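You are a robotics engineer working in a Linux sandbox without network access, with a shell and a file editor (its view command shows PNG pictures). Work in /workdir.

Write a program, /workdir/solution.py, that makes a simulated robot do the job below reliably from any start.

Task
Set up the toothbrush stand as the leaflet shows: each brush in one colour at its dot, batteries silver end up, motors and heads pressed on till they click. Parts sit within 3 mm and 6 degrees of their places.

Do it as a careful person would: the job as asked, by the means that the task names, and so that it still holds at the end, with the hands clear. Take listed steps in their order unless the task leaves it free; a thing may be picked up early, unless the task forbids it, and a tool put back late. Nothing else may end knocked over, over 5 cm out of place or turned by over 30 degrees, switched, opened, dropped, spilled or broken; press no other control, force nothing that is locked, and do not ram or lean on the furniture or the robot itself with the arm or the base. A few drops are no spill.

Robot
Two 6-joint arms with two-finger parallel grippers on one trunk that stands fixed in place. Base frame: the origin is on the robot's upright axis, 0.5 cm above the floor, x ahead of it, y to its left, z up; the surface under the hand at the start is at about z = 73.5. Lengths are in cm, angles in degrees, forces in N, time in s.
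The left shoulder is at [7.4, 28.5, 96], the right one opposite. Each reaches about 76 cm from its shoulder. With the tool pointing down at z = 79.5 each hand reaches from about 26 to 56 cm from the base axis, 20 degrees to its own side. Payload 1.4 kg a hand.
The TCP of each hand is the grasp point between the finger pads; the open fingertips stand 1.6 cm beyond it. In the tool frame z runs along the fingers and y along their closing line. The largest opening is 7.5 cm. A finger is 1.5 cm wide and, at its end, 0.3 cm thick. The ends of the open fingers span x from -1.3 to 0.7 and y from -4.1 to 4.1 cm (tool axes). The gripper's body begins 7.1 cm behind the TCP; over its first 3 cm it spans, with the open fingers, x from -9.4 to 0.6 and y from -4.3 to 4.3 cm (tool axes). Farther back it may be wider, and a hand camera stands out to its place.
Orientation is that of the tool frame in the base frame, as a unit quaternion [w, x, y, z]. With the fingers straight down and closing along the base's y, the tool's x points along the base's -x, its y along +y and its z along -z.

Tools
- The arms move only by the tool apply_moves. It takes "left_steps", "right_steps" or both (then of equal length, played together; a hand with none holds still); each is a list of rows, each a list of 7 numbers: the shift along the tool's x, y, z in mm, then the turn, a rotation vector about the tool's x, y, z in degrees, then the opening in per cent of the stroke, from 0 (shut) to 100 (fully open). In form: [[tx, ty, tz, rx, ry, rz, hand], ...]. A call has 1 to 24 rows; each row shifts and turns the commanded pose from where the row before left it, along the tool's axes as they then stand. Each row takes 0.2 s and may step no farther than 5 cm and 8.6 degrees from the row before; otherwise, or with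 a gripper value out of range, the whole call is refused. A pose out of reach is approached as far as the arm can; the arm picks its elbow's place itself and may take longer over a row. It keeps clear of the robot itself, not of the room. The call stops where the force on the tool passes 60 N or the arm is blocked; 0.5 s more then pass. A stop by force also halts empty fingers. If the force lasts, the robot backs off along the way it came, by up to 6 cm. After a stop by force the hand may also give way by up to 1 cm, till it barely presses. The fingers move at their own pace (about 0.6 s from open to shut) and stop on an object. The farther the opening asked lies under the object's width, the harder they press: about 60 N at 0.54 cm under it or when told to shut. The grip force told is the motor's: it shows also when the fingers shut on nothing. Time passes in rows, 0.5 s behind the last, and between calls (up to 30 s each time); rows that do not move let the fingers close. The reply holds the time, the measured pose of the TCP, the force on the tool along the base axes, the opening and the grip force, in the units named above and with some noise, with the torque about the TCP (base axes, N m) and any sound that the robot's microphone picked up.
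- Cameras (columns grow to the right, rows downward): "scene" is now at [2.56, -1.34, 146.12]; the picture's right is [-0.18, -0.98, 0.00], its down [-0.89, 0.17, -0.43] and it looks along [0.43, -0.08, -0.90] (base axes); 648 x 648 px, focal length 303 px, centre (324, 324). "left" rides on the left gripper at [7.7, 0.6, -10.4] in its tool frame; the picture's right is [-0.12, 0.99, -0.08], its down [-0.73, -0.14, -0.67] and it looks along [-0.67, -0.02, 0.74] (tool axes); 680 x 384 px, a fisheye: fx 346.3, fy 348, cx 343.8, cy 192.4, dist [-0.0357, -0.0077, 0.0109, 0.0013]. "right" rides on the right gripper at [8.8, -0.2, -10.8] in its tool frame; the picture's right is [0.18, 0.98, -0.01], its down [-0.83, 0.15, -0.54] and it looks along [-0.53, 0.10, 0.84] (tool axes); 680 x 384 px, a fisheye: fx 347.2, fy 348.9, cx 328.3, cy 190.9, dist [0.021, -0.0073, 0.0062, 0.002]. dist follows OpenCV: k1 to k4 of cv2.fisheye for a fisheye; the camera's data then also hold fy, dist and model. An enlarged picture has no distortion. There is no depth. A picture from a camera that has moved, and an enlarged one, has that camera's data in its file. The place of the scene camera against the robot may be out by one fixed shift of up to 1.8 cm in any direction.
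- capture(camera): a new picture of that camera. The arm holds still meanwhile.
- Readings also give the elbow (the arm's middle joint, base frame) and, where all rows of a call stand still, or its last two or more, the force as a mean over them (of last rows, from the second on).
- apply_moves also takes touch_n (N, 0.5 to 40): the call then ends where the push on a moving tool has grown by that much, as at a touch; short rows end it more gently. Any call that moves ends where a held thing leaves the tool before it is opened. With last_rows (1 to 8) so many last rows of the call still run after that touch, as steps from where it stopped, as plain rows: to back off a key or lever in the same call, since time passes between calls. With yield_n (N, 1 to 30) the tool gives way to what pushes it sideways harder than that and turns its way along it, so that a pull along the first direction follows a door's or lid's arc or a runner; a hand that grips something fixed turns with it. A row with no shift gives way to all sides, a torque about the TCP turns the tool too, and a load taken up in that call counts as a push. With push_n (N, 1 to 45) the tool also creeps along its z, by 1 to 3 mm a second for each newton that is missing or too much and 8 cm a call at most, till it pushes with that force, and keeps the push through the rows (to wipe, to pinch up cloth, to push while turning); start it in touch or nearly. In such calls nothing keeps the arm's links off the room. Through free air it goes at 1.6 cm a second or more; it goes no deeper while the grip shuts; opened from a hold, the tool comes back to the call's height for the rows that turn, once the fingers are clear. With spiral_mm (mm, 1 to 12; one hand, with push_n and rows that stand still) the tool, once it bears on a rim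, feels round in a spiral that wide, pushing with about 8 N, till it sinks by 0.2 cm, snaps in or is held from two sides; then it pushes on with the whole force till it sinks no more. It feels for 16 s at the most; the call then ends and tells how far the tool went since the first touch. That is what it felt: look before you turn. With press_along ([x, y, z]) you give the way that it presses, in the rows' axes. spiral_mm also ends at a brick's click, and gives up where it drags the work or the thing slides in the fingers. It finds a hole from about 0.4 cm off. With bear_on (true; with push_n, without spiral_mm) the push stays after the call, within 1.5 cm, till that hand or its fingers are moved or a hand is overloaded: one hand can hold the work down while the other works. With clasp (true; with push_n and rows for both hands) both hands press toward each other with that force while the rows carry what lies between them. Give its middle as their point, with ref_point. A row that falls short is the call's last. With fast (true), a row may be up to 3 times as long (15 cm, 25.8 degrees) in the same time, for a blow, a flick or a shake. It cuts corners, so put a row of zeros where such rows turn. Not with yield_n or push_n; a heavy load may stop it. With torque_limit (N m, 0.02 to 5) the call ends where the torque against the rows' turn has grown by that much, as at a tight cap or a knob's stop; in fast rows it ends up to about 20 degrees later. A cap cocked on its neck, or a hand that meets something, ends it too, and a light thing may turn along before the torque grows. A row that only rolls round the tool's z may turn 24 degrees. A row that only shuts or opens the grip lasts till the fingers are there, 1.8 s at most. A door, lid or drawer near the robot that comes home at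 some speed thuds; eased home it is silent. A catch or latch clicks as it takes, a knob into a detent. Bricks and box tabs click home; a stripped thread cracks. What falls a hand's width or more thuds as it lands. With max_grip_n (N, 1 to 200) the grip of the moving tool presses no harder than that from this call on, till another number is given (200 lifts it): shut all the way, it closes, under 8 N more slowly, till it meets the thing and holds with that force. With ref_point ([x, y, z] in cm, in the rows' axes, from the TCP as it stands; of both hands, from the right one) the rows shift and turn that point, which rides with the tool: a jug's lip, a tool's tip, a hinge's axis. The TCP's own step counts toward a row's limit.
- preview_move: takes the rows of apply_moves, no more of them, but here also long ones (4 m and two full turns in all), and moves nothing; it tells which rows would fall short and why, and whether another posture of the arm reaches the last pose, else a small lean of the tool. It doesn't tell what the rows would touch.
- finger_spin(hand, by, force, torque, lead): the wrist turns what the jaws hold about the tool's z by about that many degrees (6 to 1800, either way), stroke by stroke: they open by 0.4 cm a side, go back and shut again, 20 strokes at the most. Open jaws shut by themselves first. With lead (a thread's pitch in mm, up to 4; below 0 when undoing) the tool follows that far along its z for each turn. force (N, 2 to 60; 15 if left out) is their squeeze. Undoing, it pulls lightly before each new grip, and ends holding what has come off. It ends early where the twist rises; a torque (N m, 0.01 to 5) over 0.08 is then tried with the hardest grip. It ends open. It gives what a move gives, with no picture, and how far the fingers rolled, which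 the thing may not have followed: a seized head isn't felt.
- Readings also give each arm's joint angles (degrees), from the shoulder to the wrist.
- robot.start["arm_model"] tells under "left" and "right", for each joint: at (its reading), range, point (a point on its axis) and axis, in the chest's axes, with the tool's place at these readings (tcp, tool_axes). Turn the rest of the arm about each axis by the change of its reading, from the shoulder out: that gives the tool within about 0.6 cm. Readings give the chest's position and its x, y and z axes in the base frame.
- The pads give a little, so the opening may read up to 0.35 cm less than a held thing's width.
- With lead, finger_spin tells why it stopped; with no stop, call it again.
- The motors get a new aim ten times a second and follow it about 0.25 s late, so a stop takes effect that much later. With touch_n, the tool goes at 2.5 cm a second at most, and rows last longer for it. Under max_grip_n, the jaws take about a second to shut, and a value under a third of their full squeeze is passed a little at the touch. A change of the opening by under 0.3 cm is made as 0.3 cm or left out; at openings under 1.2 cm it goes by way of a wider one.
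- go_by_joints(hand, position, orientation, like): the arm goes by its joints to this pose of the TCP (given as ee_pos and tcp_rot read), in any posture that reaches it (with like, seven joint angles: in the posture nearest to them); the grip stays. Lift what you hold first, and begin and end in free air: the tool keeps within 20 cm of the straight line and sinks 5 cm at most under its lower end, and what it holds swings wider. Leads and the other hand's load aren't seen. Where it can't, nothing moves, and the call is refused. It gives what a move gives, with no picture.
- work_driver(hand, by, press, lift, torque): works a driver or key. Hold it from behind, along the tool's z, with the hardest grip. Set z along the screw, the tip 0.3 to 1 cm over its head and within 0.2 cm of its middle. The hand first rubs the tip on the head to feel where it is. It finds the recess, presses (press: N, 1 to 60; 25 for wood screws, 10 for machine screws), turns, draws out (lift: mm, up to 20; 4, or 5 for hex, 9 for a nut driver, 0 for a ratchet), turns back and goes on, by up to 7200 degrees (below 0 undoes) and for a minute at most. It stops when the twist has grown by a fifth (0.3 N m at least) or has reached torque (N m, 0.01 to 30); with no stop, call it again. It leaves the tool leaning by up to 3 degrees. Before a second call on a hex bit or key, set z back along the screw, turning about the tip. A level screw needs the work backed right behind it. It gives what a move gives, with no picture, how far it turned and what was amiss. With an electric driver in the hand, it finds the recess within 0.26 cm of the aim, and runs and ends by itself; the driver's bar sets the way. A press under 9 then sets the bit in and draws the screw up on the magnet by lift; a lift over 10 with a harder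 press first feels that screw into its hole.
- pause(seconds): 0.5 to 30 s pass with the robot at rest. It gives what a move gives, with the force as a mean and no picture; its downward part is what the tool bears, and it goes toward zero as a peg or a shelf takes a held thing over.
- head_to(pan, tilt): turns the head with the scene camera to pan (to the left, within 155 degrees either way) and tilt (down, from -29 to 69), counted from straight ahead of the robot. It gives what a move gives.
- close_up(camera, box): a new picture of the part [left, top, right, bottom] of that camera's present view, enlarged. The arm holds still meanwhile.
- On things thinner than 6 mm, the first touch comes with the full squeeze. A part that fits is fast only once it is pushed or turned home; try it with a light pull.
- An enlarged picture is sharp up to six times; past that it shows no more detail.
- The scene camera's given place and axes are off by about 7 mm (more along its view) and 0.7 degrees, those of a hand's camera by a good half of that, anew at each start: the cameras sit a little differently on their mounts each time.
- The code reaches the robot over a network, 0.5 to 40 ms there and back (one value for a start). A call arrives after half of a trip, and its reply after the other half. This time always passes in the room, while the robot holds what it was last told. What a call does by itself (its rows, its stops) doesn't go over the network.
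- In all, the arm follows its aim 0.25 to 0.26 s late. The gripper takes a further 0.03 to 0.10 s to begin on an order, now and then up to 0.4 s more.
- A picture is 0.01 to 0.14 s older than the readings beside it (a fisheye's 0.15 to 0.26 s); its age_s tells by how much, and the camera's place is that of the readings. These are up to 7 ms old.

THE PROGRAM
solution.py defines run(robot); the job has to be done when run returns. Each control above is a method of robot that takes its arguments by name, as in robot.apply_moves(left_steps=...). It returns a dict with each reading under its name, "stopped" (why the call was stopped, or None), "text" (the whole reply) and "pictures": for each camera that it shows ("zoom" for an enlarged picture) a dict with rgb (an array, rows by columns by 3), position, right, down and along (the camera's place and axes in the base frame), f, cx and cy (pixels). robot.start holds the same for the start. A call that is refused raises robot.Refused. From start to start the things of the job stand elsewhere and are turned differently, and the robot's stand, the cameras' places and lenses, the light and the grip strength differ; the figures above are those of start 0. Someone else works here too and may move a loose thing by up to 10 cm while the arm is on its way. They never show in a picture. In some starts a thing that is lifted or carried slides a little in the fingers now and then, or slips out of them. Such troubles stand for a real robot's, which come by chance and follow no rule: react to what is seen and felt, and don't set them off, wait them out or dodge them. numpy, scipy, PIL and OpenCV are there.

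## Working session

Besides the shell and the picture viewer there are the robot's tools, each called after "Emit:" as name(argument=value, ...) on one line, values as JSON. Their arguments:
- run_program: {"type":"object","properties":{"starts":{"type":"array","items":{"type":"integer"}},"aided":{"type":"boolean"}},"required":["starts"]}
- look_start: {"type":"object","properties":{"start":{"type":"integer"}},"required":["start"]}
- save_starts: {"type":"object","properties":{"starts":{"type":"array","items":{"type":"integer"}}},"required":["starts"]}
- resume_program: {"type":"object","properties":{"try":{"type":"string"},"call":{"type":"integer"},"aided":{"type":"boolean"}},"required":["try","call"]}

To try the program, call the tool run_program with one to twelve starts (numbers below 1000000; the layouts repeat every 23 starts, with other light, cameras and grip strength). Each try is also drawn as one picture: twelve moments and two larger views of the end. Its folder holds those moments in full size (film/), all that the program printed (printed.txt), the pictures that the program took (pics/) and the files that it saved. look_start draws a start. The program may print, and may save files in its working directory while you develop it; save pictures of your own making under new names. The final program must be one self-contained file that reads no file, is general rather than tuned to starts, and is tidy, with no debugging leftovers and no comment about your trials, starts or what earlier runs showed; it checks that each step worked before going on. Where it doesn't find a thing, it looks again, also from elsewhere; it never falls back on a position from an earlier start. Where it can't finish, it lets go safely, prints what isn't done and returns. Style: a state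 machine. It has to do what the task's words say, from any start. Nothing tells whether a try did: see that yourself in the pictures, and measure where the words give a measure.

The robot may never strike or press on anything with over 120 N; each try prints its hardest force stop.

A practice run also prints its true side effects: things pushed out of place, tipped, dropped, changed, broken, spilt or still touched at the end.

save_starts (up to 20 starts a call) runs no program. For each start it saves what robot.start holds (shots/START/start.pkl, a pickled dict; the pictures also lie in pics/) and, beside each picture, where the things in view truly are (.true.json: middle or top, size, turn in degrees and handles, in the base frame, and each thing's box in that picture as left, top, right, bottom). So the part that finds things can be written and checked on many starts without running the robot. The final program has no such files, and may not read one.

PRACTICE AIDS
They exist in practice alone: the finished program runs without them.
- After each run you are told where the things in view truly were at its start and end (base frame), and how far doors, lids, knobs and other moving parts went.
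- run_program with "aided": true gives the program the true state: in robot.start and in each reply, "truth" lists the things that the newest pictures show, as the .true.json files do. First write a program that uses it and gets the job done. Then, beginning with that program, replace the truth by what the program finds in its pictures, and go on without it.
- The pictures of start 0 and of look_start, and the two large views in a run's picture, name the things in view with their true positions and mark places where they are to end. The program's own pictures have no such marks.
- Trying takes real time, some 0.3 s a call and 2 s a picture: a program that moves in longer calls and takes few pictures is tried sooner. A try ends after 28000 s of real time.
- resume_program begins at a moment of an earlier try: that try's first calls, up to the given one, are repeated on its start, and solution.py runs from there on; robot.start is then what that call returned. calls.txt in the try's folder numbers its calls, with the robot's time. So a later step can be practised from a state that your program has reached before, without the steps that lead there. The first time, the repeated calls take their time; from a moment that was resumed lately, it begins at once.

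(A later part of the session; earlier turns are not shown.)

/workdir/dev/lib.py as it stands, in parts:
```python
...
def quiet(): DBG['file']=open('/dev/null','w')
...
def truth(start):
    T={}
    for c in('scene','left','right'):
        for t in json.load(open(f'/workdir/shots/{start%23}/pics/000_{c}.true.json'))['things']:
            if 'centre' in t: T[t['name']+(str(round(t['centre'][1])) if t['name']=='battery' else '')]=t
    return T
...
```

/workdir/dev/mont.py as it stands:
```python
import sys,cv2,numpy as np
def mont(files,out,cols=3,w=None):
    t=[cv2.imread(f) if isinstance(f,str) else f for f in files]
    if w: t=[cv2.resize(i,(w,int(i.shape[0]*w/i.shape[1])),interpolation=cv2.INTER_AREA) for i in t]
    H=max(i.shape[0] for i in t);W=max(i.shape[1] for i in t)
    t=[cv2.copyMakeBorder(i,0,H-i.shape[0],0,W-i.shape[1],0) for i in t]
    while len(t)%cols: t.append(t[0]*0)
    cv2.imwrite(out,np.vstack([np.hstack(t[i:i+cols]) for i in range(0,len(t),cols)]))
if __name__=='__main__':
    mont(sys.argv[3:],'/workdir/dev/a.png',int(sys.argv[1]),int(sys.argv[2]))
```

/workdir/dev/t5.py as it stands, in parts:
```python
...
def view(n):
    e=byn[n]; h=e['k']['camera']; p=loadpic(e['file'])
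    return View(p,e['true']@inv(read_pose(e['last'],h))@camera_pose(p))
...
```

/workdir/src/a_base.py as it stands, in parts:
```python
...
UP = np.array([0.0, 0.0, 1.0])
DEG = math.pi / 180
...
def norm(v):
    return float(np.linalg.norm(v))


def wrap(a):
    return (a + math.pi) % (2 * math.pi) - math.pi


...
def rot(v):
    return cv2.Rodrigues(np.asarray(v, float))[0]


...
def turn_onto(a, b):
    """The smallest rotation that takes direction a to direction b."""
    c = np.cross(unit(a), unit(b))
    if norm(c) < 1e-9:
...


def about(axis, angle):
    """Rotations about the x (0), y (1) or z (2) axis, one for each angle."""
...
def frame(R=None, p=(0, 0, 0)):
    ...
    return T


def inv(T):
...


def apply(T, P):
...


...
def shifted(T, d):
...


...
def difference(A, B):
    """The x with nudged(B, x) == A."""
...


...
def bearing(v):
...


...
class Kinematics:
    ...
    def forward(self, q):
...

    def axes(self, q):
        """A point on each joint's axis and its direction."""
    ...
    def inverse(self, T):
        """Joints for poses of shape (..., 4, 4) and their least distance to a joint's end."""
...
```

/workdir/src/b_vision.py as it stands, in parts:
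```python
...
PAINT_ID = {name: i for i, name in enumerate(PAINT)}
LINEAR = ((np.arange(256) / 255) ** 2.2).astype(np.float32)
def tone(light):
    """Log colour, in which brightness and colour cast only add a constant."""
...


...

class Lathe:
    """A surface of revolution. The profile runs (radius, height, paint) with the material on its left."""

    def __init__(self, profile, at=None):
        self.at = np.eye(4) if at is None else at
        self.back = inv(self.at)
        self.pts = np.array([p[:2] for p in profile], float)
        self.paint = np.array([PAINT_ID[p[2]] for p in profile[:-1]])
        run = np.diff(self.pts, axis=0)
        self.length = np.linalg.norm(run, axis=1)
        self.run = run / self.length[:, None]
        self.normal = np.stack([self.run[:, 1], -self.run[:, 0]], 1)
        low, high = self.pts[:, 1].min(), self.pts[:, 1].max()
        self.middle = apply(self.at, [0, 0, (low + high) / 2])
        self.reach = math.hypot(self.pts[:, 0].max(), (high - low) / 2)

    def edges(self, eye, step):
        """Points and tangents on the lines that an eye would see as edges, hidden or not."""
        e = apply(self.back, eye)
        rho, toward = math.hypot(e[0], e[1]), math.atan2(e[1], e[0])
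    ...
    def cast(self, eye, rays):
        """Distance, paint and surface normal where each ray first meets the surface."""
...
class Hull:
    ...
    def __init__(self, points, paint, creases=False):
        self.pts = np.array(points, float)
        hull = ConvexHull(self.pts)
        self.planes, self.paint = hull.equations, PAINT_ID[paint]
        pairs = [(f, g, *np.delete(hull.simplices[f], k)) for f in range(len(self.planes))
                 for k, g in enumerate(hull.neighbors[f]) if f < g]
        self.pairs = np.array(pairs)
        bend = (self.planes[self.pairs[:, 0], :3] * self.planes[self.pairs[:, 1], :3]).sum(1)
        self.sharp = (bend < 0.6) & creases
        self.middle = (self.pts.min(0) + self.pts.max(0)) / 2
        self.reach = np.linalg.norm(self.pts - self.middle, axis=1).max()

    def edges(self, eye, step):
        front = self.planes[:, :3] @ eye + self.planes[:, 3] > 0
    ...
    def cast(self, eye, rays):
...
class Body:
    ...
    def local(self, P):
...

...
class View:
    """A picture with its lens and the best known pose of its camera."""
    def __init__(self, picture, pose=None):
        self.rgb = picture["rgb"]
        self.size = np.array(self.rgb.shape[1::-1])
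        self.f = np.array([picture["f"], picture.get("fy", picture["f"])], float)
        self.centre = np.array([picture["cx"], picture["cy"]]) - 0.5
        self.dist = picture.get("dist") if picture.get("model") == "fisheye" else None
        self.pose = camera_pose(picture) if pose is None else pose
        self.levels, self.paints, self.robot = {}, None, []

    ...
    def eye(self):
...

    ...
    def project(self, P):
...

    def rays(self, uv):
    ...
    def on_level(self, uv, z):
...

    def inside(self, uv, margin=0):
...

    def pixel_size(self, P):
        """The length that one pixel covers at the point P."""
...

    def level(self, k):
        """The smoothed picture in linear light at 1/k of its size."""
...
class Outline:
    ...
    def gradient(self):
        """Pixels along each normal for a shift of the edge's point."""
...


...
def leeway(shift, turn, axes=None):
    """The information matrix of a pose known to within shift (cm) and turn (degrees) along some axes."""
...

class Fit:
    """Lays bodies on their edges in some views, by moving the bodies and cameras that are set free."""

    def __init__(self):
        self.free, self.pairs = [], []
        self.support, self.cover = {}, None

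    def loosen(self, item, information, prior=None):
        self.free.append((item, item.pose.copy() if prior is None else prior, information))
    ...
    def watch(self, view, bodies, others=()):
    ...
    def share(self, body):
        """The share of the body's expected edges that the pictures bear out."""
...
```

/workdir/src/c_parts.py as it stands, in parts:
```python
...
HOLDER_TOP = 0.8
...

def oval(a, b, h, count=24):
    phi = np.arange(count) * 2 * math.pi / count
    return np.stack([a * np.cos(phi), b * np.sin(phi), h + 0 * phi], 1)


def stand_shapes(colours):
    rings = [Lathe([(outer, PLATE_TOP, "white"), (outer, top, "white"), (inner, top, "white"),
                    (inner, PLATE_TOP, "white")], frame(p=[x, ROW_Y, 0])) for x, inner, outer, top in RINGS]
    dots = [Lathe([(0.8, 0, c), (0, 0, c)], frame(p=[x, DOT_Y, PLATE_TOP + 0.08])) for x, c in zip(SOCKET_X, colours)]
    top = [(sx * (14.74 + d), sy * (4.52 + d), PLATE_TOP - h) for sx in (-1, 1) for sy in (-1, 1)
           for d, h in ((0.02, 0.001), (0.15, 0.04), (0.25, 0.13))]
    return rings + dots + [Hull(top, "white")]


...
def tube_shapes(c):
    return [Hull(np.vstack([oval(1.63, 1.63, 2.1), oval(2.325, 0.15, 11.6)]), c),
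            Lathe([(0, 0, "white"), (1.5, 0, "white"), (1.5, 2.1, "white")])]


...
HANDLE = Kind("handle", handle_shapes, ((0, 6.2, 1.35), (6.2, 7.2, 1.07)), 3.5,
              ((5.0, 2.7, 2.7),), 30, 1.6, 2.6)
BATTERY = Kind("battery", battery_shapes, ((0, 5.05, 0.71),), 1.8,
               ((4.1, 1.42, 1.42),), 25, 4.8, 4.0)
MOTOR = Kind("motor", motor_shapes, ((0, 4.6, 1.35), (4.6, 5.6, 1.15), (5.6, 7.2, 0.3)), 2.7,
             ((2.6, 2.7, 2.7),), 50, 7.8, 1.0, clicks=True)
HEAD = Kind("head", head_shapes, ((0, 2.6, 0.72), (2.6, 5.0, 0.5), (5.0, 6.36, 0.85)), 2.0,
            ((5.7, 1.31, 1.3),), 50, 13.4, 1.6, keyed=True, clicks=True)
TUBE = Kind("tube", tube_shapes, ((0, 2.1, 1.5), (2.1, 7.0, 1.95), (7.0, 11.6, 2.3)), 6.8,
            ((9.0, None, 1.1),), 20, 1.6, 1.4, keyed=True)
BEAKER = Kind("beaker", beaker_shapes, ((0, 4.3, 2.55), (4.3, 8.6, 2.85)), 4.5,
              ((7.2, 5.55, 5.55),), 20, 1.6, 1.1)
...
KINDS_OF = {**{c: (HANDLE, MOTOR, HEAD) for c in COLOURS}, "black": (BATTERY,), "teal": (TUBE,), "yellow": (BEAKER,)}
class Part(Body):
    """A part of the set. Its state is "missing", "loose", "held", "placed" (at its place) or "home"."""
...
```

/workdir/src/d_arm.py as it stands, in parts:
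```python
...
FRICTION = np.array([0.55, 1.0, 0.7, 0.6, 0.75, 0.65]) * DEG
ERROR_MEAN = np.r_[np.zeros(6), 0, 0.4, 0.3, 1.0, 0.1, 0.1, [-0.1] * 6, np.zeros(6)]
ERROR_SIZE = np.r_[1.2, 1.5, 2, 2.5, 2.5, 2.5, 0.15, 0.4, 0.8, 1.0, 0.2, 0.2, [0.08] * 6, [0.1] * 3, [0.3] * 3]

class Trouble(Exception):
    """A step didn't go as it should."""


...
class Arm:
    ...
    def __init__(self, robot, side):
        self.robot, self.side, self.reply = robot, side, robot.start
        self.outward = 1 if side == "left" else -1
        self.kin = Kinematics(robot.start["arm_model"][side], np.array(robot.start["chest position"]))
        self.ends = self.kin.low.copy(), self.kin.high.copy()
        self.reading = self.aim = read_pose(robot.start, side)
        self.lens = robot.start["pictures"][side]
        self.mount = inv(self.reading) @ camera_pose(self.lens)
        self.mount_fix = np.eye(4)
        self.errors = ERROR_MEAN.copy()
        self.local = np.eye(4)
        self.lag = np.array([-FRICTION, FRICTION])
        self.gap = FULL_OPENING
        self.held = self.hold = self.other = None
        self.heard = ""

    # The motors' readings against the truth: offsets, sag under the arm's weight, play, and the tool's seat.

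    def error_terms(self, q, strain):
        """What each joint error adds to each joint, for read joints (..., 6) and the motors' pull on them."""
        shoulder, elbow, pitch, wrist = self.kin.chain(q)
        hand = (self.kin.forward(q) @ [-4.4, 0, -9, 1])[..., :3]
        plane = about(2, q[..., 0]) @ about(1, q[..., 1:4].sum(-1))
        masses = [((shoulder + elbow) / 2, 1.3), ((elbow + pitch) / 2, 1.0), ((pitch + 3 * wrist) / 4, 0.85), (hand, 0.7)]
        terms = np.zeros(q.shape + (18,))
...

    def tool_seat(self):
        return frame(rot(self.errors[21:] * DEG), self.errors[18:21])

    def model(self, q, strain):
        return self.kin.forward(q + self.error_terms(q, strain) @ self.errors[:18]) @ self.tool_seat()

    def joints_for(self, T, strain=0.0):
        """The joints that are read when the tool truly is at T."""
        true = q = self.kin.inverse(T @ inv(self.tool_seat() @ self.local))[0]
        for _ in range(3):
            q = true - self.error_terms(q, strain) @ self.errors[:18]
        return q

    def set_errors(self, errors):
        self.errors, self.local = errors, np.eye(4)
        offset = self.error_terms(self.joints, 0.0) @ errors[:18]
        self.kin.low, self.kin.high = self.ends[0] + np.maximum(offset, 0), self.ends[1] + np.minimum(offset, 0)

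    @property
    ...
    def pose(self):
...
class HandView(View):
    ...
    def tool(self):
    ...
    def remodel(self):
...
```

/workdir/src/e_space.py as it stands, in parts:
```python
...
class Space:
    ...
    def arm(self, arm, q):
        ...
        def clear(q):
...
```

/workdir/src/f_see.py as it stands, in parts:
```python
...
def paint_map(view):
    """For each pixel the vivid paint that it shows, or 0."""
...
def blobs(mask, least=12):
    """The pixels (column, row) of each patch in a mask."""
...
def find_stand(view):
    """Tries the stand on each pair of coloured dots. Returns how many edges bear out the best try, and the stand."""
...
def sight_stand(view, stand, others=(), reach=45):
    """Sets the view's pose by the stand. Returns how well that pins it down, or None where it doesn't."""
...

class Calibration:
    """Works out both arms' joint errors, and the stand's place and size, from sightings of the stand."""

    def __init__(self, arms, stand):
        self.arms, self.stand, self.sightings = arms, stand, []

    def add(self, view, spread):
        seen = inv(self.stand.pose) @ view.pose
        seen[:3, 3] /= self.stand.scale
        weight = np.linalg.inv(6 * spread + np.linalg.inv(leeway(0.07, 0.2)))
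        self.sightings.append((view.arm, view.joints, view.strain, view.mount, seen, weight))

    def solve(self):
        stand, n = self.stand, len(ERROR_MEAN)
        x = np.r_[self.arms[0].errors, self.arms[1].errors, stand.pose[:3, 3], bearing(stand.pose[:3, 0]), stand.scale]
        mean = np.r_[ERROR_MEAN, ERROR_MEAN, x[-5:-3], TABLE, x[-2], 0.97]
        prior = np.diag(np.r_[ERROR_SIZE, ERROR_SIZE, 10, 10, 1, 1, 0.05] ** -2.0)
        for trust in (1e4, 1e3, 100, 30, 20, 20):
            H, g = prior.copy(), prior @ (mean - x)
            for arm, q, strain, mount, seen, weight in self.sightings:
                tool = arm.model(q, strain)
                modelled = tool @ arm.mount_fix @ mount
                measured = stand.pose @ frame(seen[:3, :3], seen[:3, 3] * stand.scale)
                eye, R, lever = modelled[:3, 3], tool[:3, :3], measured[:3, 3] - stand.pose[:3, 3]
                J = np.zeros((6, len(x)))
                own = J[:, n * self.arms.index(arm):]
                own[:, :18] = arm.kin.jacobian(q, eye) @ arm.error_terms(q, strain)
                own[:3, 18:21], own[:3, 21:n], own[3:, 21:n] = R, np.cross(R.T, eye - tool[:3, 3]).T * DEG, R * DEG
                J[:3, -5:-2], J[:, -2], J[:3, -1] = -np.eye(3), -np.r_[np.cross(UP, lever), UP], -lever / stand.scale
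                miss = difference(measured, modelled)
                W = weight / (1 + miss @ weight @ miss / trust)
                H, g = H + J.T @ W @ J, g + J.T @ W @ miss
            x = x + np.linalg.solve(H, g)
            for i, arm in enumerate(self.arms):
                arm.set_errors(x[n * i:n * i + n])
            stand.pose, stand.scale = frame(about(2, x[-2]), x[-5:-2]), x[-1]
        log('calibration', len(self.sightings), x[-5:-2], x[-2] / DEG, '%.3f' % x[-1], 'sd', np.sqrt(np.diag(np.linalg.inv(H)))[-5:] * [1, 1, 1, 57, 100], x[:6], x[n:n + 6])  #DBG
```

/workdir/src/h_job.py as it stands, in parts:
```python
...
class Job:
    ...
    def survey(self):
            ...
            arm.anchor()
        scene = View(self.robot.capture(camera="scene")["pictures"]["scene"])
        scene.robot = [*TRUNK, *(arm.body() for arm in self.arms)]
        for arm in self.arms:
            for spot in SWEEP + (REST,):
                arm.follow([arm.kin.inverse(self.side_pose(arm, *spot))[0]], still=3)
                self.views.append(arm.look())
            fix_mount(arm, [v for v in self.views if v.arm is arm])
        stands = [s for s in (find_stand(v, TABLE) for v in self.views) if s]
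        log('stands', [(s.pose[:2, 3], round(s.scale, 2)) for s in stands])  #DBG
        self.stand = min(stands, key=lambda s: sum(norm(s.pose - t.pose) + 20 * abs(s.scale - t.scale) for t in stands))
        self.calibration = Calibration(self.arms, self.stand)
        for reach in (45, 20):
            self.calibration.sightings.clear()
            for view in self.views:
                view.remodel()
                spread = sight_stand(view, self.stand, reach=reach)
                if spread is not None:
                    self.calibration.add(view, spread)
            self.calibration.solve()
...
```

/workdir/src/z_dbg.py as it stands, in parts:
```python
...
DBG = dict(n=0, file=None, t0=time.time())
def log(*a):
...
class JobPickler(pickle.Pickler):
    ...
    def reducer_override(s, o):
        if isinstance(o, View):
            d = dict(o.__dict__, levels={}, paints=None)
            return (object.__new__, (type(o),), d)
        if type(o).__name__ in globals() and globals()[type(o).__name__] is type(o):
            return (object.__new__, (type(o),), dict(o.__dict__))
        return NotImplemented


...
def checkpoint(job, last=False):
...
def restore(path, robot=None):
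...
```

```bash
cd /workdir && python3 - <<'E'
p='src/d_arm.py'; s=open(p).read()
a=s.index('ERROR_MEAN ='); b=s.index('class Trouble')
s=s[:a]+'''# The errors of an arm, six to a row: joint offsets, sag, play, the tool's seat, the arm's footing.
ERROR_MEAN = np.ravel([[0, 0.28, -0.18, 0.5, 0, 0], [0.03, 0.08, 0.27, 0.56, 0.09, 0.07],
                       [-0.18, -0.06, -0.02, -0.06, -0.09, -0.06], [0.1, 0, 0, 0, 0, 0], [0, 0, 0, 0, -1, 0]])
ERROR_SIZE = np.ravel([[0.4, 0.3, 0.45, 2.2, 2.0, 2.5], [0.03, 0.1, 0.15, 0.3, 0.07, 0.06],
                       [0.03] * 6, [0.06, 0.06, 0.08, 0.2, 0.2, 0.2], [0.45, 0.35, 0.2, 0.35, 0.35, 0.05]])


'''+s[b:]
a=s.index('    def tool_seat'); b=s.index('    def set_errors')
s=s[:a]+'''    def model(self, q, strain):
        return self.footing @ self.kin.forward(q + self.error_terms(q, strain) @ self.errors[:18]) @ self.seat

    def joints_for(self, T, strain=0.0):
        """The joints that are read when the tool truly is at T."""
        true = q = self.kin.inverse(inv(self.footing) @ T @ inv(self.seat @ self.local))[0]
        for _ in range(3):
            q = true - self.error_terms(q, strain) @ self.errors[:18]
        return q

'''+s[b:]
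s=s.replace('''        self.errors, self.local = errors, np.eye(4)
''','''        self.errors, self.local = errors, np.eye(4)
        self.seat = frame(rot(errors[21:24] * DEG), errors[18:21])
        self.footing = frame(rot(errors[27:] * DEG), self.kin.base + errors[24:27]) @ frame(p=-self.kin.base)
''')
s=s.replace('''        self.errors = ERROR_MEAN.copy()
        self.local = np.eye(4)
''','''        self.set_errors(ERROR_MEAN)
''')
s=s.replace("    # The motors' readings against the truth: offsets, sag under the arm's weight, play, and the tool's seat.","    # The motors' readings against the truth.")
open(p,'w').write(s)
p='src/f_see.py'; s=open(p).read()
s=s.replace('''                own[:3, 18:21], own[:3, 21:n], own[3:, 21:n] = R, np.cross(R.T, eye - tool[:3, 3]).T * DEG, R * DEG
''','''                own[:, 18:n] = np.c_[carry(tool, eye), carry(frame(p=arm.kin.base), eye)]
''').replace("eye, R, lever = modelled[:3, 3], tool[:3, :3], measured","eye, lever = modelled[:3, 3], measured")
s=s.replace('''class Calibration:''','''def carry(T, point):
    """How a point and its axes move when the frame T shifts (cm) and turns (degrees) along its own axes."""
    R = T[:3, :3]
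    return np.block([[R, np.cross(R.T, point - T[:3, 3]).T * DEG], [0 * R, R * DEG]])


class Calibration:''').replace("6 * spread + np.linalg.inv(leeway(0.07, 0.2))","3 * spread + np.linalg.inv(leeway(0.05, 0.1))")
open(p,'w').write(s)
p='src/h_job.py'; s=open(p).read()
a=s.index("        stands = [s for"); b=s.index("        self.calibration = ")
s=s[:a]+"        self.stand = max((find_stand(v) for v in self.views), key=lambda found: found[0])[1]\n"+s[b:]
open(p,'w').write(s)
E
cat > dev/t19.py <<'E'
exec(open('/workdir/dev/lib.py').read())
quiet()
for s in (0,1,2,3,4,5,7,8,10,11,12,13):
    job=restore('/workdir/runs/011_start%d/job.pkl'%s); t=truth(s)['toothbrush stand']
    for a in job.arms: a.set_errors(ERROR_MEAN)
    for v in job.views: v.remodel()
    job.stand=max((find_stand(v) for v in job.views[:14]),key=lambda f:f[0])[1]
    job.calibration=C=Calibration(job.arms,job.stand); out=[]
    for n,reach in((14,45),(14,20),(26,30)):
        C.sightings.clear()
        for v in job.views[:n]:
            v.remodel(); sp=sight_stand(v,job.stand,reach=reach)
            if sp is not None: C.add(v,sp)
        C.solve(); st=job.stand
        chi=[(lambda m:m@W@m)(difference(st.pose@frame(seen[:3,:3],seen[:3,3]*st.scale),a.model(q,sn)@a.mount_fix@mo)) for a,q,sn,mo,seen,W in C.sightings]
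        out.append('%d %s %.1f %.3f chi %.0f %.0f'%(len(C.sightings),st.pose[:3,3]-[*t['centre'][:2],t['foot_top_z'][0]],wrap(bearing(st.pose[:3,0])-t['yaw']*DEG)/DEG,st.scale/t['size'][0]*30,np.median(chi),max(chi))+str(np.r_[job.arms[0].errors[3:6],job.arms[1].errors[3:6]].round(1)))
    print(s,*out[1:],sep=' | ')
    for v in job.views: v.remodel()
    os.makedirs('/workdir/dev/j%d'%s,exist_ok=True); os.chdir('/workdir/dev/j%d'%s); checkpoint(job,True)
E
python3 dev/t19.py
```

```text
0 | 7 [-0.33 -0.24  0.14] -0.5 0.978 chi 1 1[ 1.2 -0.2 -1.3 -0.2  0.8  1.6] | 19 [-0.28 -0.2   0.24] -0.5 0.985 chi 2 7[ 1.7 -0.2 -1.1 -0.2  0.7  1.4]
1 | 9 [ 0.32 -0.46  0.2 ] -1.2 0.983 chi 1 2[-2.8  0.3  2.1  1.9 -0.   2.1] | 9 [ 0.33 -0.46  0.19] -1.2 0.984 chi 1 1[-2.8  0.3  2.1  1.9 -0.   2.1]
2 | 7 [-0.53  0.59 -0.22] 1.1 0.986 chi 1 2[ 1.9 -0.4  3.5 -0.6 -1.6 -1.6] | 19 [-0.58  0.57 -0.28] 1.1 0.986 chi 2 7[ 1.8 -0.2  3.6 -0.8 -1.7 -1.7]
3 | 6 [-0.78  0.15  0.15] -0.1 0.978 chi 0 2[-0.5  1.9  3.5  2.7 -1.1  4.6] | 6 [-0.76  0.15  0.14] -0.1 0.978 chi 0 2[-0.5  1.9  3.5  2.7 -1.1  4.6]
4 | 7 [ 0.36 -0.15  0.08] -0.0 0.986 chi 1 2[ 1.   0.7  3.4 -2.4  0.1 -4. ] | 18 [ 0.36 -0.18  0.16] 0.1 0.984 chi 2 13[ 1.2  1.   3.5 -2.8 -0.  -4.3]
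5 | 7 [-0.45  0.32  0.09] -0.1 0.985 chi 1 3[ 2.2 -1.4 -4.2 -1.  -3.   0.4] | 18 [-0.37  0.39 -0.06] -0.0 0.987 chi 2 10[ 2.1 -1.3 -4.1 -1.5 -3.2  0. ]
7 | 6 [ 0.28 -0.06 -0.27] 0.0 0.987 chi 0 2[-0.5  0.1  1.2  0.1  0.   1.1] | 18 [ 0.06 -0.13 -0.04] -0.0 0.985 chi 2 13[-0.4  0.4  1.3  0.6 -0.2  1.1]
8 | 7 [-1.24  0.35  0.26] 0.5 0.985 chi 1 2[ 4.7  0.7  1.9  1.2 -2.3  2.1] | 19 [-1.3   0.24  0.18] 0.2 0.984 chi 3 13[ 5.   1.   2.3  1.  -2.3  2.3]
10 | 7 [-0.2   0.08  0.11] 0.4 0.987 chi 0 1[ 1.3 -1.5 -1.5  0.5 -0.8 -1.4] | 19 [-0.33  0.06  0.18] 0.5 0.987 chi 1 6[ 1.5 -1.4 -1.8  0.5 -0.9 -1.5]
11 | 8 [-0.3  -0.04 -0.05] 0.7 0.982 chi 1 2[ 2.3 -0.3 -2.9 -0.2 -0.3 -1.9] | 20 [-0.33 -0.02 -0.13] 0.4 0.986 chi 3 34[ 2.  -0.1 -2.7 -0.3 -0.2 -1.7]
12 | 6 [0.23 0.1  0.06] 0.2 0.982 chi 0 1[ 1.1 -0.4 -3.2 -1.8 -2.1 -1.5] | 18 [-0.03  0.08  0.05] 0.2 0.986 chi 1 15[ 1.6  0.2 -3.  -1.6 -2.3 -1.8]
13 | 8 [-1.07  0.    0.48] -0.1 0.978 chi 1 1[ 2.7  0.7 -2.   1.9 -2.8 -0.2] | 20 [-0.97  0.06  0.07] -0.0 0.988 chi 2 17[ 2.7  0.7 -1.9  2.  -2.8 -0.2]
```

```bash
cd /workdir && python3 - <<'E'
p='src/b_vision.py'; s=open(p).read()
s=s.replace('''        self.reach = math.hypot(self.pts[:, 0].max(), (high - low) / 2)

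''','''        self.reach = math.hypot(self.pts[:, 0].max(), (high - low) / 2)
        self.lumps = [(apply(self.at, np.vstack([oval(a[0], *a), oval(b[0], *b)])), paint)
                      for a, b, paint in zip(self.pts, self.pts[1:], self.paint) if b[1] > a[1] + 0.2]

''')
s=s.replace('''        self.reach = np.linalg.norm(self.pts - self.middle, axis=1).max()
''','''        self.reach = np.linalg.norm(self.pts - self.middle, axis=1).max()
        self.lumps = [(self.pts, self.paint)]
''')
s=s.replace('''class Lathe:''','''def oval(a, b, h, count=16):
    phi = np.arange(count) * 2 * math.pi / count
    return np.stack([a * np.cos(phi), b * np.sin(phi), h + 0 * phi], 1)


class Lathe:''')
s=s.replace('''class Fit:''','''def narrowing(view, point, reach):
    """Stages (coarseness, reach in pixels) for a fit that starts up to reach (cm) off at a point."""
    pixel = view.pixel_size(point)
    last = 2.0 if pixel > 0.03 else 4.0
    return [(max(1, round(r / 2.7)), r) for r in np.geomspace(max(reach / pixel, last + 1), last, 4)] + [(round(last / 2), last)]


class Fit:''')
open(p,'w').write(s)
p='src/c_parts.py'; s=open(p).read()
a=s.index('def oval'); b=s.index('def stand_shapes'); s=s[:a]+s[b:]
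s=s.replace("oval(1.63, 1.63, 2.1), oval(2.325, 0.15, 11.6)","oval(1.63, 1.63, 2.1, 32), oval(2.325, 0.15, 11.6, 32)")
open(p,'w').write(s)
E
cat > src/g_find.py <<'E'


# ------------------------------------------------------ finding loose parts

def open_map(view):
    """The pixels that the robot doesn't hide."""
    if view.open is None:
        step = max(4, round(view.f[0] / 90))
        uv = np.stack(np.meshgrid(*(np.arange(step / 2, n, step) for n in view.size)), -1)
        hidden = np.isfinite(cast(view.screens, view.eye, view.rays(uv.reshape(-1, 2)))[0]).reshape(uv.shape[:2])
        view.open = cv2.resize(cv2.dilate(hidden.astype(np.float32), np.ones((3, 3))), tuple(view.size)) < 0.5
    return view.open


def colour_mask(view, colour):
    if colour != "black":
        return paint_map(view) == PAINT_ID[colour]
    light = cv2.GaussianBlur(tone(LINEAR)[view.rgb.max(2)], (0, 0), 0.9)
    small = cv2.resize(light, None, fx=90 / view.f[0], fy=90 / view.f[0], interpolation=cv2.INTER_AREA)
    ground = cv2.resize(cv2.morphologyEx(small, cv2.MORPH_CLOSE, np.ones((13, 13))), tuple(view.size))
    return (light < ground - 0.55) & (paint_map(view) == 0) & open_map(view)


def lying(part, middle, course):
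    """The pose of a part on its side, with its top pointing along course."""
    R = about(2, course) @ about(1, 90 * DEG) @ about(2, 90 * DEG if part.kind is TUBE else 0)
    return frame(R, middle - part.scale * part.kind.patch * R[:, 2])


class Patch:
    """The pixels of one colour around a line of sight, as seen square on."""
    HALF = 40

    def __init__(self, view, mask, point, width):
        self.eye, self.axes = view.eye, turn_onto(UP, point - view.eye)
        self.step = width / norm(point - view.eye) / (2 * self.HALF)
        ticks = np.arange(-self.HALF, self.HALF + 1) * self.step
        grid = np.stack([*np.meshgrid(ticks, ticks), np.ones((len(ticks),) * 2)], -1)
        uv = view.project(view.eye + grid @ self.axes.T).astype(np.float32)
        self.mask, seen = (cv2.remap(m.view(np.uint8), uv, None, cv2.INTER_NEAREST) for m in (mask, open_map(view)))
        self.seen = seen | self.mask

    def lay(self, part, slack):
        """Slides the part, level, by up to slack cells, to cover the colour best. Returns the overlap, 0 to 1."""
        image = np.zeros_like(self.mask)
        lumps = [((part.point(P) - self.eye) @ self.axes, paint) for s in part.shapes for P, paint in s.lumps]
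        for P, paint in sorted(lumps, key=lambda lump: -lump[0][:, 2].mean()):
            outline = cv2.convexHull(np.int32(16 * (P[:, :2] / P[:, 2:] / self.step + self.HALF)))
            cv2.fillConvexPoly(image, outline, int(paint), shift=4)
        image = image[slack:-slack, slack:-slack]
        own = np.uint8(image == PAINT_ID[part.colour])
        rim = cv2.dilate(np.uint8(image > 0), np.ones((7, 7))) - own
        hit, spill, shown = (cv2.matchTemplate(a, b, cv2.TM_CCORR)
                             for a, b in ((self.mask, own), (self.mask, rim), (self.seen, own)))
        overlap = hit / (np.maximum(shown, 0.75 * own.sum()) + spill + 4)
        row, column = np.unravel_index(overlap.argmax(), overlap.shape)
        middle = part.point(part.kind.patch * UP)
        now = (middle - self.eye) @ self.axes
        ray = self.axes @ (now / now[2] + self.step * np.array([column - slack, row - slack, 0]))
        part.pose = shifted(part.pose, self.eye + ray * (middle - self.eye)[2] / min(ray[2], -0.05) - middle)
        return float(overlap.max())


def resting(part, sideways, upward=0.1):
    """The leeway of a part that rests on a level top."""
    return leeway([sideways, sideways, upward], [0.3, 0.3, 15]) if part.upright else leeway([sideways, sideways, upward], [2, 2, 10])


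def glimpses(view, colour, table, scale, others, on_table):
    """The parts of one colour that a view seems to show, each with a merit from 0 to 1."""
    mask, found = colour_mask(view, colour), []
    for pixels in sorted(blobs(mask), key=len, reverse=True)[:25]:
        uv = pixels.mean(0)
        point = view.on_level(uv, table + KINDS_OF[colour][0].patch)
        area = len(pixels) * view.pixel_size(point) ** 2
        if not on_table(point) or view.rays(uv)[2] > -0.3:
            continue
        for kind in KINDS_OF[colour]:
            if not 0.08 < area / (2 * kind.radius * kind.length) < 2.2:
                continue
            part, patch, tries = Part(kind, colour, None, scale), Patch(view, mask, point, 2.1 * kind.length), []
            foot = table + scale * HOLDER_TOP * (kind is HEAD)
            spot = view.on_level(uv, foot + scale * kind.patch) * [1, 1, 0] + foot * UP
            poses = [frame(about(2, a * DEG), spot) for a in range(0, 180, 30 if kind is TUBE else 180)]
            poses += [lying(part, view.on_level(uv, table + scale * kind.radius), a * DEG) for a in range(0, 360, 24)]
            for part.pose in poses:
                tries.append((patch.lay(part, 12) + 0.08 * part.upright, part.pose))
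            part.pose = max(tries, key=lambda t: t[0])[1]
            overlap = patch.lay(part, 3)
            if overlap > 0.4:
                fit = Fit().loosen(part, resting(part, 0.5)).watch(view, [part], [*view.screens, *others])
                part.share, part.overlap = fit.solve(narrowing(view, point, 0.3)[1::3]).share(part), overlap  #DBG
                found.append((overlap * fit.share(part), part))
    return found
E
sed -i 's/self.levels, self.paints, self.robot = {}, None, \[\]/self.levels, self.paints, self.open, self.robot = {}, None, None, []/' src/b_vision.py
sed -i 's/levels={}, paints=None)/levels={}, paints=None, open=None)/' src/z_dbg.py
cat >> dev/lib.py <<'E'
View.open=None
def true_parts(start):
    out=[]
    for n,t in truth(start).items():
        for k in (HANDLE,BATTERY,MOTOR,HEAD,TUBE,BEAKER):
            if k.name in t['name']:
                c='black' if k is BATTERY else t['name'].split()[0]
                out.append((k,c,np.array(t['centre']),t['yaw'],t['tilt']))
    return out
E
cat > dev/t20.py <<'E'
exec(open('/workdir/dev/lib.py').read())
quiet()
R=[]
for s in (0,1,2,3,4,5,7,8,10,11,12,13):
    job=restore('/workdir/dev/j%d/job.pkl'%s); T=true_parts(s); st=job.stand; t0=time.time()
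    on=lambda p: min(norm(p[:2]-a.kin.base[:2]) for a in job.arms)<82 and p[0]>-12
    G=[]
    for i,v in enumerate(job.views[:14]):
        for c in KINDS_OF:
            for m,p in glimpses(v,c,st.pose[2,3],st.scale,[st],on):
                near=[t for t in T if t[1]==c and norm(t[2][:2]-p.middle[:2])<2.5]
                lab='ok' if any(t[0] is p.kind and (t[4]<10)==p.upright for t in near) else 'kind' if near else 'false'
                R.append((p.kind.name,lab,p.overlap,p.share,m)); G.append((i,m,p))
    print(s,len(G),'%.1f'%(time.time()-t0),end='; ')
for k in('handle','motor','head','battery','tube','beaker'):
    for lab in('ok','kind','false'):
        A=np.array([r[2:] for r in R if r[0]==k and r[1]==lab])
        if len(A): print('\n',k,lab,len(A),*[np.percentile(A[:,j],[10,50,90]) for j in range(3)],end='')
E
python3 dev/t20.py
```

```text
0 412 15.4; 1 353 13.4; 2 329 13.3; 3 358 13.1; 4 389 14.3; 5 399 13.9; 7 350 13.5; 8 407 13.6; 10 393 14.6; 11 388 14.9; 12 327 13.0; 13 428 16.4; 
 handle ok 215 [0.67 0.8  0.93] [0.23 0.62 0.88] [0.14 0.5  0.73]
 handle kind 382 [0.49 0.59 0.69] [0.13 0.34 0.56] [0.07 0.19 0.35]
 handle false 79 [0.44 0.58 0.77] [0.14 0.32 0.59] [0.07 0.18 0.41]
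 motor ok 429 [0.64 0.76 0.86] [0.33 0.72 0.85] [0.2  0.54 0.69]
 motor kind 160 [0.47 0.7  0.74] [0.22 0.38 0.48] [0.11 0.27 0.33]
 motor false 143 [0.43 0.7  0.75] [0.   0.39 0.55] [0.   0.25 0.37]
 head ok 229 [0.6  0.71 0.82] [0.47 0.63 0.73] [0.31 0.44 0.57]
 head kind 367 [0.49 0.57 0.69] [0.08 0.19 0.33] [0.04 0.1  0.22]
 head false 482 [0.48 0.54 0.68] [0.   0.2  0.43] [0.   0.11 0.24]
 battery ok 206 [0.65 0.78 0.83] [0.63 0.81 0.91] [0.46 0.62 0.73]
 battery kind 9 [0.47 0.69 0.77] [0.24 0.33 0.47] [0.12 0.23 0.3 ]
 battery false 1682 [0.43 0.56 0.71] [0.   0.24 0.47] [0.   0.13 0.27]
 tube ok 56 [0.49 0.65 0.78] [0.2  0.54 0.72] [0.1  0.34 0.51]
 tube kind 1 [0.59 0.59 0.59] [0.31 0.31 0.31] [0.18 0.18 0.18]
 tube false 20 [0.58 0.69 0.77] [0.   0.21 0.56] [0.   0.13 0.38]
 beaker ok 71 [0.93 0.95 0.98] [0.33 0.71 0.83] [0.31 0.67 0.79]
 beaker kind 1 [0.56 0.56 0.56] [0.93 0.93 0.93] [0.52 0.52 0.52]
 beaker false 1 [0.55 0.55 0.55] [0.07 0.07 0.07] [0.04 0.04 0.04]
```

```bash
cd /workdir && cat >> src/g_find.py <<'E'


LEAFLET_WIDTH, LEAFLET_LEAN = 44, 36 * DEG


def find_leaflet(views, stand):
    """The middle of the leaflet's foot, with x pointing behind it: a long bright edge on the table with print over it."""
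    cell, half, heights = 0.5, 110, (0, 6, 13, 20)
    ticks = np.arange(-half, half + 1) * cell
    plane = np.stack([*np.meshgrid(ticks, ticks), np.zeros((len(ticks),) * 2)], -1) + stand.pose[:3, 3]
    sums, counts = np.zeros((2, len(heights) + 1, *plane.shape[:2]), np.float32)
    for view in views:
        light = tone(view.level(1).mean(2))
        ink = cv2.morphologyEx(light, cv2.MORPH_BLACKHAT, np.ones((9, 9))) > 0.12
        ink = np.minimum(cv2.GaussianBlur(np.float32(ink), (0, 0), view.f[0] / 30) * 7, 1)
        for i, height in enumerate(heights):
            uv = view.project(plane + height * UP).astype(np.float32)
            seen = cv2.erode(cv2.remap(np.uint8(open_map(view)), uv, None, cv2.INTER_NEAREST), np.ones((5, 5)))
            flat = cv2.remap(ink if i else light, uv, None, cv2.INTER_LINEAR)
            if i:
                sums[i + 1], counts[i + 1] = sums[i + 1] + flat * seen, counts[i + 1] + seen
            else:
                slope = np.array(np.gradient(cv2.GaussianBlur(flat, (0, 0), 1.0))[::-1])
                sums[:2], counts[:2] = sums[:2] + seen * slope / (np.hypot(*slope) + 0.03), counts[:2] + seen
    maps = sums / (counts + 1)
    maps[:2, (np.abs(stand.local(plane)[..., :2]) < (17, 9)).all(2)] = 0
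    best = (0.08, None)
    for course in np.arange(-80, 81, 1.5) * DEG:
        T = frame(about(2, course), stand.pose[:3, 3])
        at = np.float32((plane - T[:3, 3]) @ T[:2, :3].T / cell + half)
        turned = [cv2.blur(cv2.remap(m, at, None, cv2.INTER_LINEAR), (1, int(LEAFLET_WIDTH / cell))) for m in maps]
        printed = [np.roll(m, -round(h * math.tan(LEAFLET_LEAN) / cell), 1) for m, h in zip(turned[2:], heights[1:])]
        score = (turned[0] * T[0, 0] + turned[1] * T[1, 0]) * np.mean(printed, 0)
        row, column = np.unravel_index(score.argmax(), score.shape)
        best = max(best, (score.max(), T @ frame(p=[ticks[column], ticks[row], 0])), key=lambda found: found[0])
    log('leaflet', best[0], None if best[1] is None else (best[1][:2, 3], bearing(best[1][:, 0]) / DEG))  #DBG
    return best[1]
E
cat > dev/t21.py <<'E'
exec(open('/workdir/dev/lib.py').read())
ims=[]
for s in (0,1,2,3,4,5,7,8,10,11,12,13):
    job=restore('/workdir/dev/j%d/job.pkl'%s); st=job.stand; t0=time.time()
    T=find_leaflet(job.views[:14],st); print(s,'%.1f'%(time.time()-t0), st.local(T[:3,3]), wrap(bearing(T[:,0])-bearing(st.pose[:,1]))/DEG)
    v=max(job.views[:14],key=lambda v:v.inside(v.project(apply(T,[[x,y,x*1.37] for x in(0,10,20) for y in(-22,0,22)]))).sum()); im=v.rgb[:,:,::-1].copy()
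    P=np.vstack([np.linspace(a,b,20) for a,b in(((0,-22,0),(0,22,0)),((0,22,0),(20.2,22,27.8)),((20.2,22,27.8),(20.2,-22,27.8)),((20.2,-22,27.8),(0,-22,0)))])
    cv2.polylines(im,[np.int32(v.project(apply(T,P)))],True,(255,0,255),2); ims.append(im)
mont(ims,'/workdir/dev/a.png',4,380)
E
python3 dev/t21.py
```

```text
[0] leaflet 0.37 (array([56.09, -6.35]), -12.5)
0 0.7 [-10.33  19.37   0.  ] 15.977282244125753
[0] leaflet 0.46 (array([70.11, -9.42]), 19.0)
1 0.7 [18.11 20.23  0.  ] 3.1634670459281264
[0] leaflet 0.39 (array([66.08,  1.05]), 8.5)
2 0.7 [-14.15 -26.58   0.  ] 169.43744441122854
[0] leaflet 0.19 (array([26.44,  0.99]), 5.5)
3 0.7 [-5.   17.45  0.  ] 177.56362862835195
[0] leaflet 0.46 (array([57.4 , 22.02]), -2.0)
4 0.7 [-13.99  25.99   0.  ] 6.889971612675837
[0] leaflet 0.38 (array([68.22, 12.25]), 16.0)
5 0.7 [10.24 32.62  0.  ] 5.046389110026875
[0] leaflet 0.36 (array([52.14, 15.88]), 5.5)
7 0.7 [-9.31 23.95  0.  ] 0.5445191261417126
[0] leaflet 0.35 (array([68.46,  1.84]), 17.5)
8 0.7 [-3.75 33.69  0.  ] 17.306885822182178
[0] leaflet 0.46 (array([60.87, 10.62]), 2.5)
10 0.7 [ 1.79 23.56  0.  ] -3.047388134444709
[0] leaflet 0.37 (array([ 60.12, -27.98]), -5.0)
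11 0.6 [ 27.01 -13.2    0.  ] -75.44177262820266
[0] leaflet 0.43 (array([61.4 , 19.89]), 13.0)
12 0.7 [11.77 24.25  0.  ] -10.236174343801077
[0] leaflet 0.43 (array([64.37,  7.55]), 4.0)
13 0.7 [ 0.61 20.64  0.  ] -5.979100110991729
```

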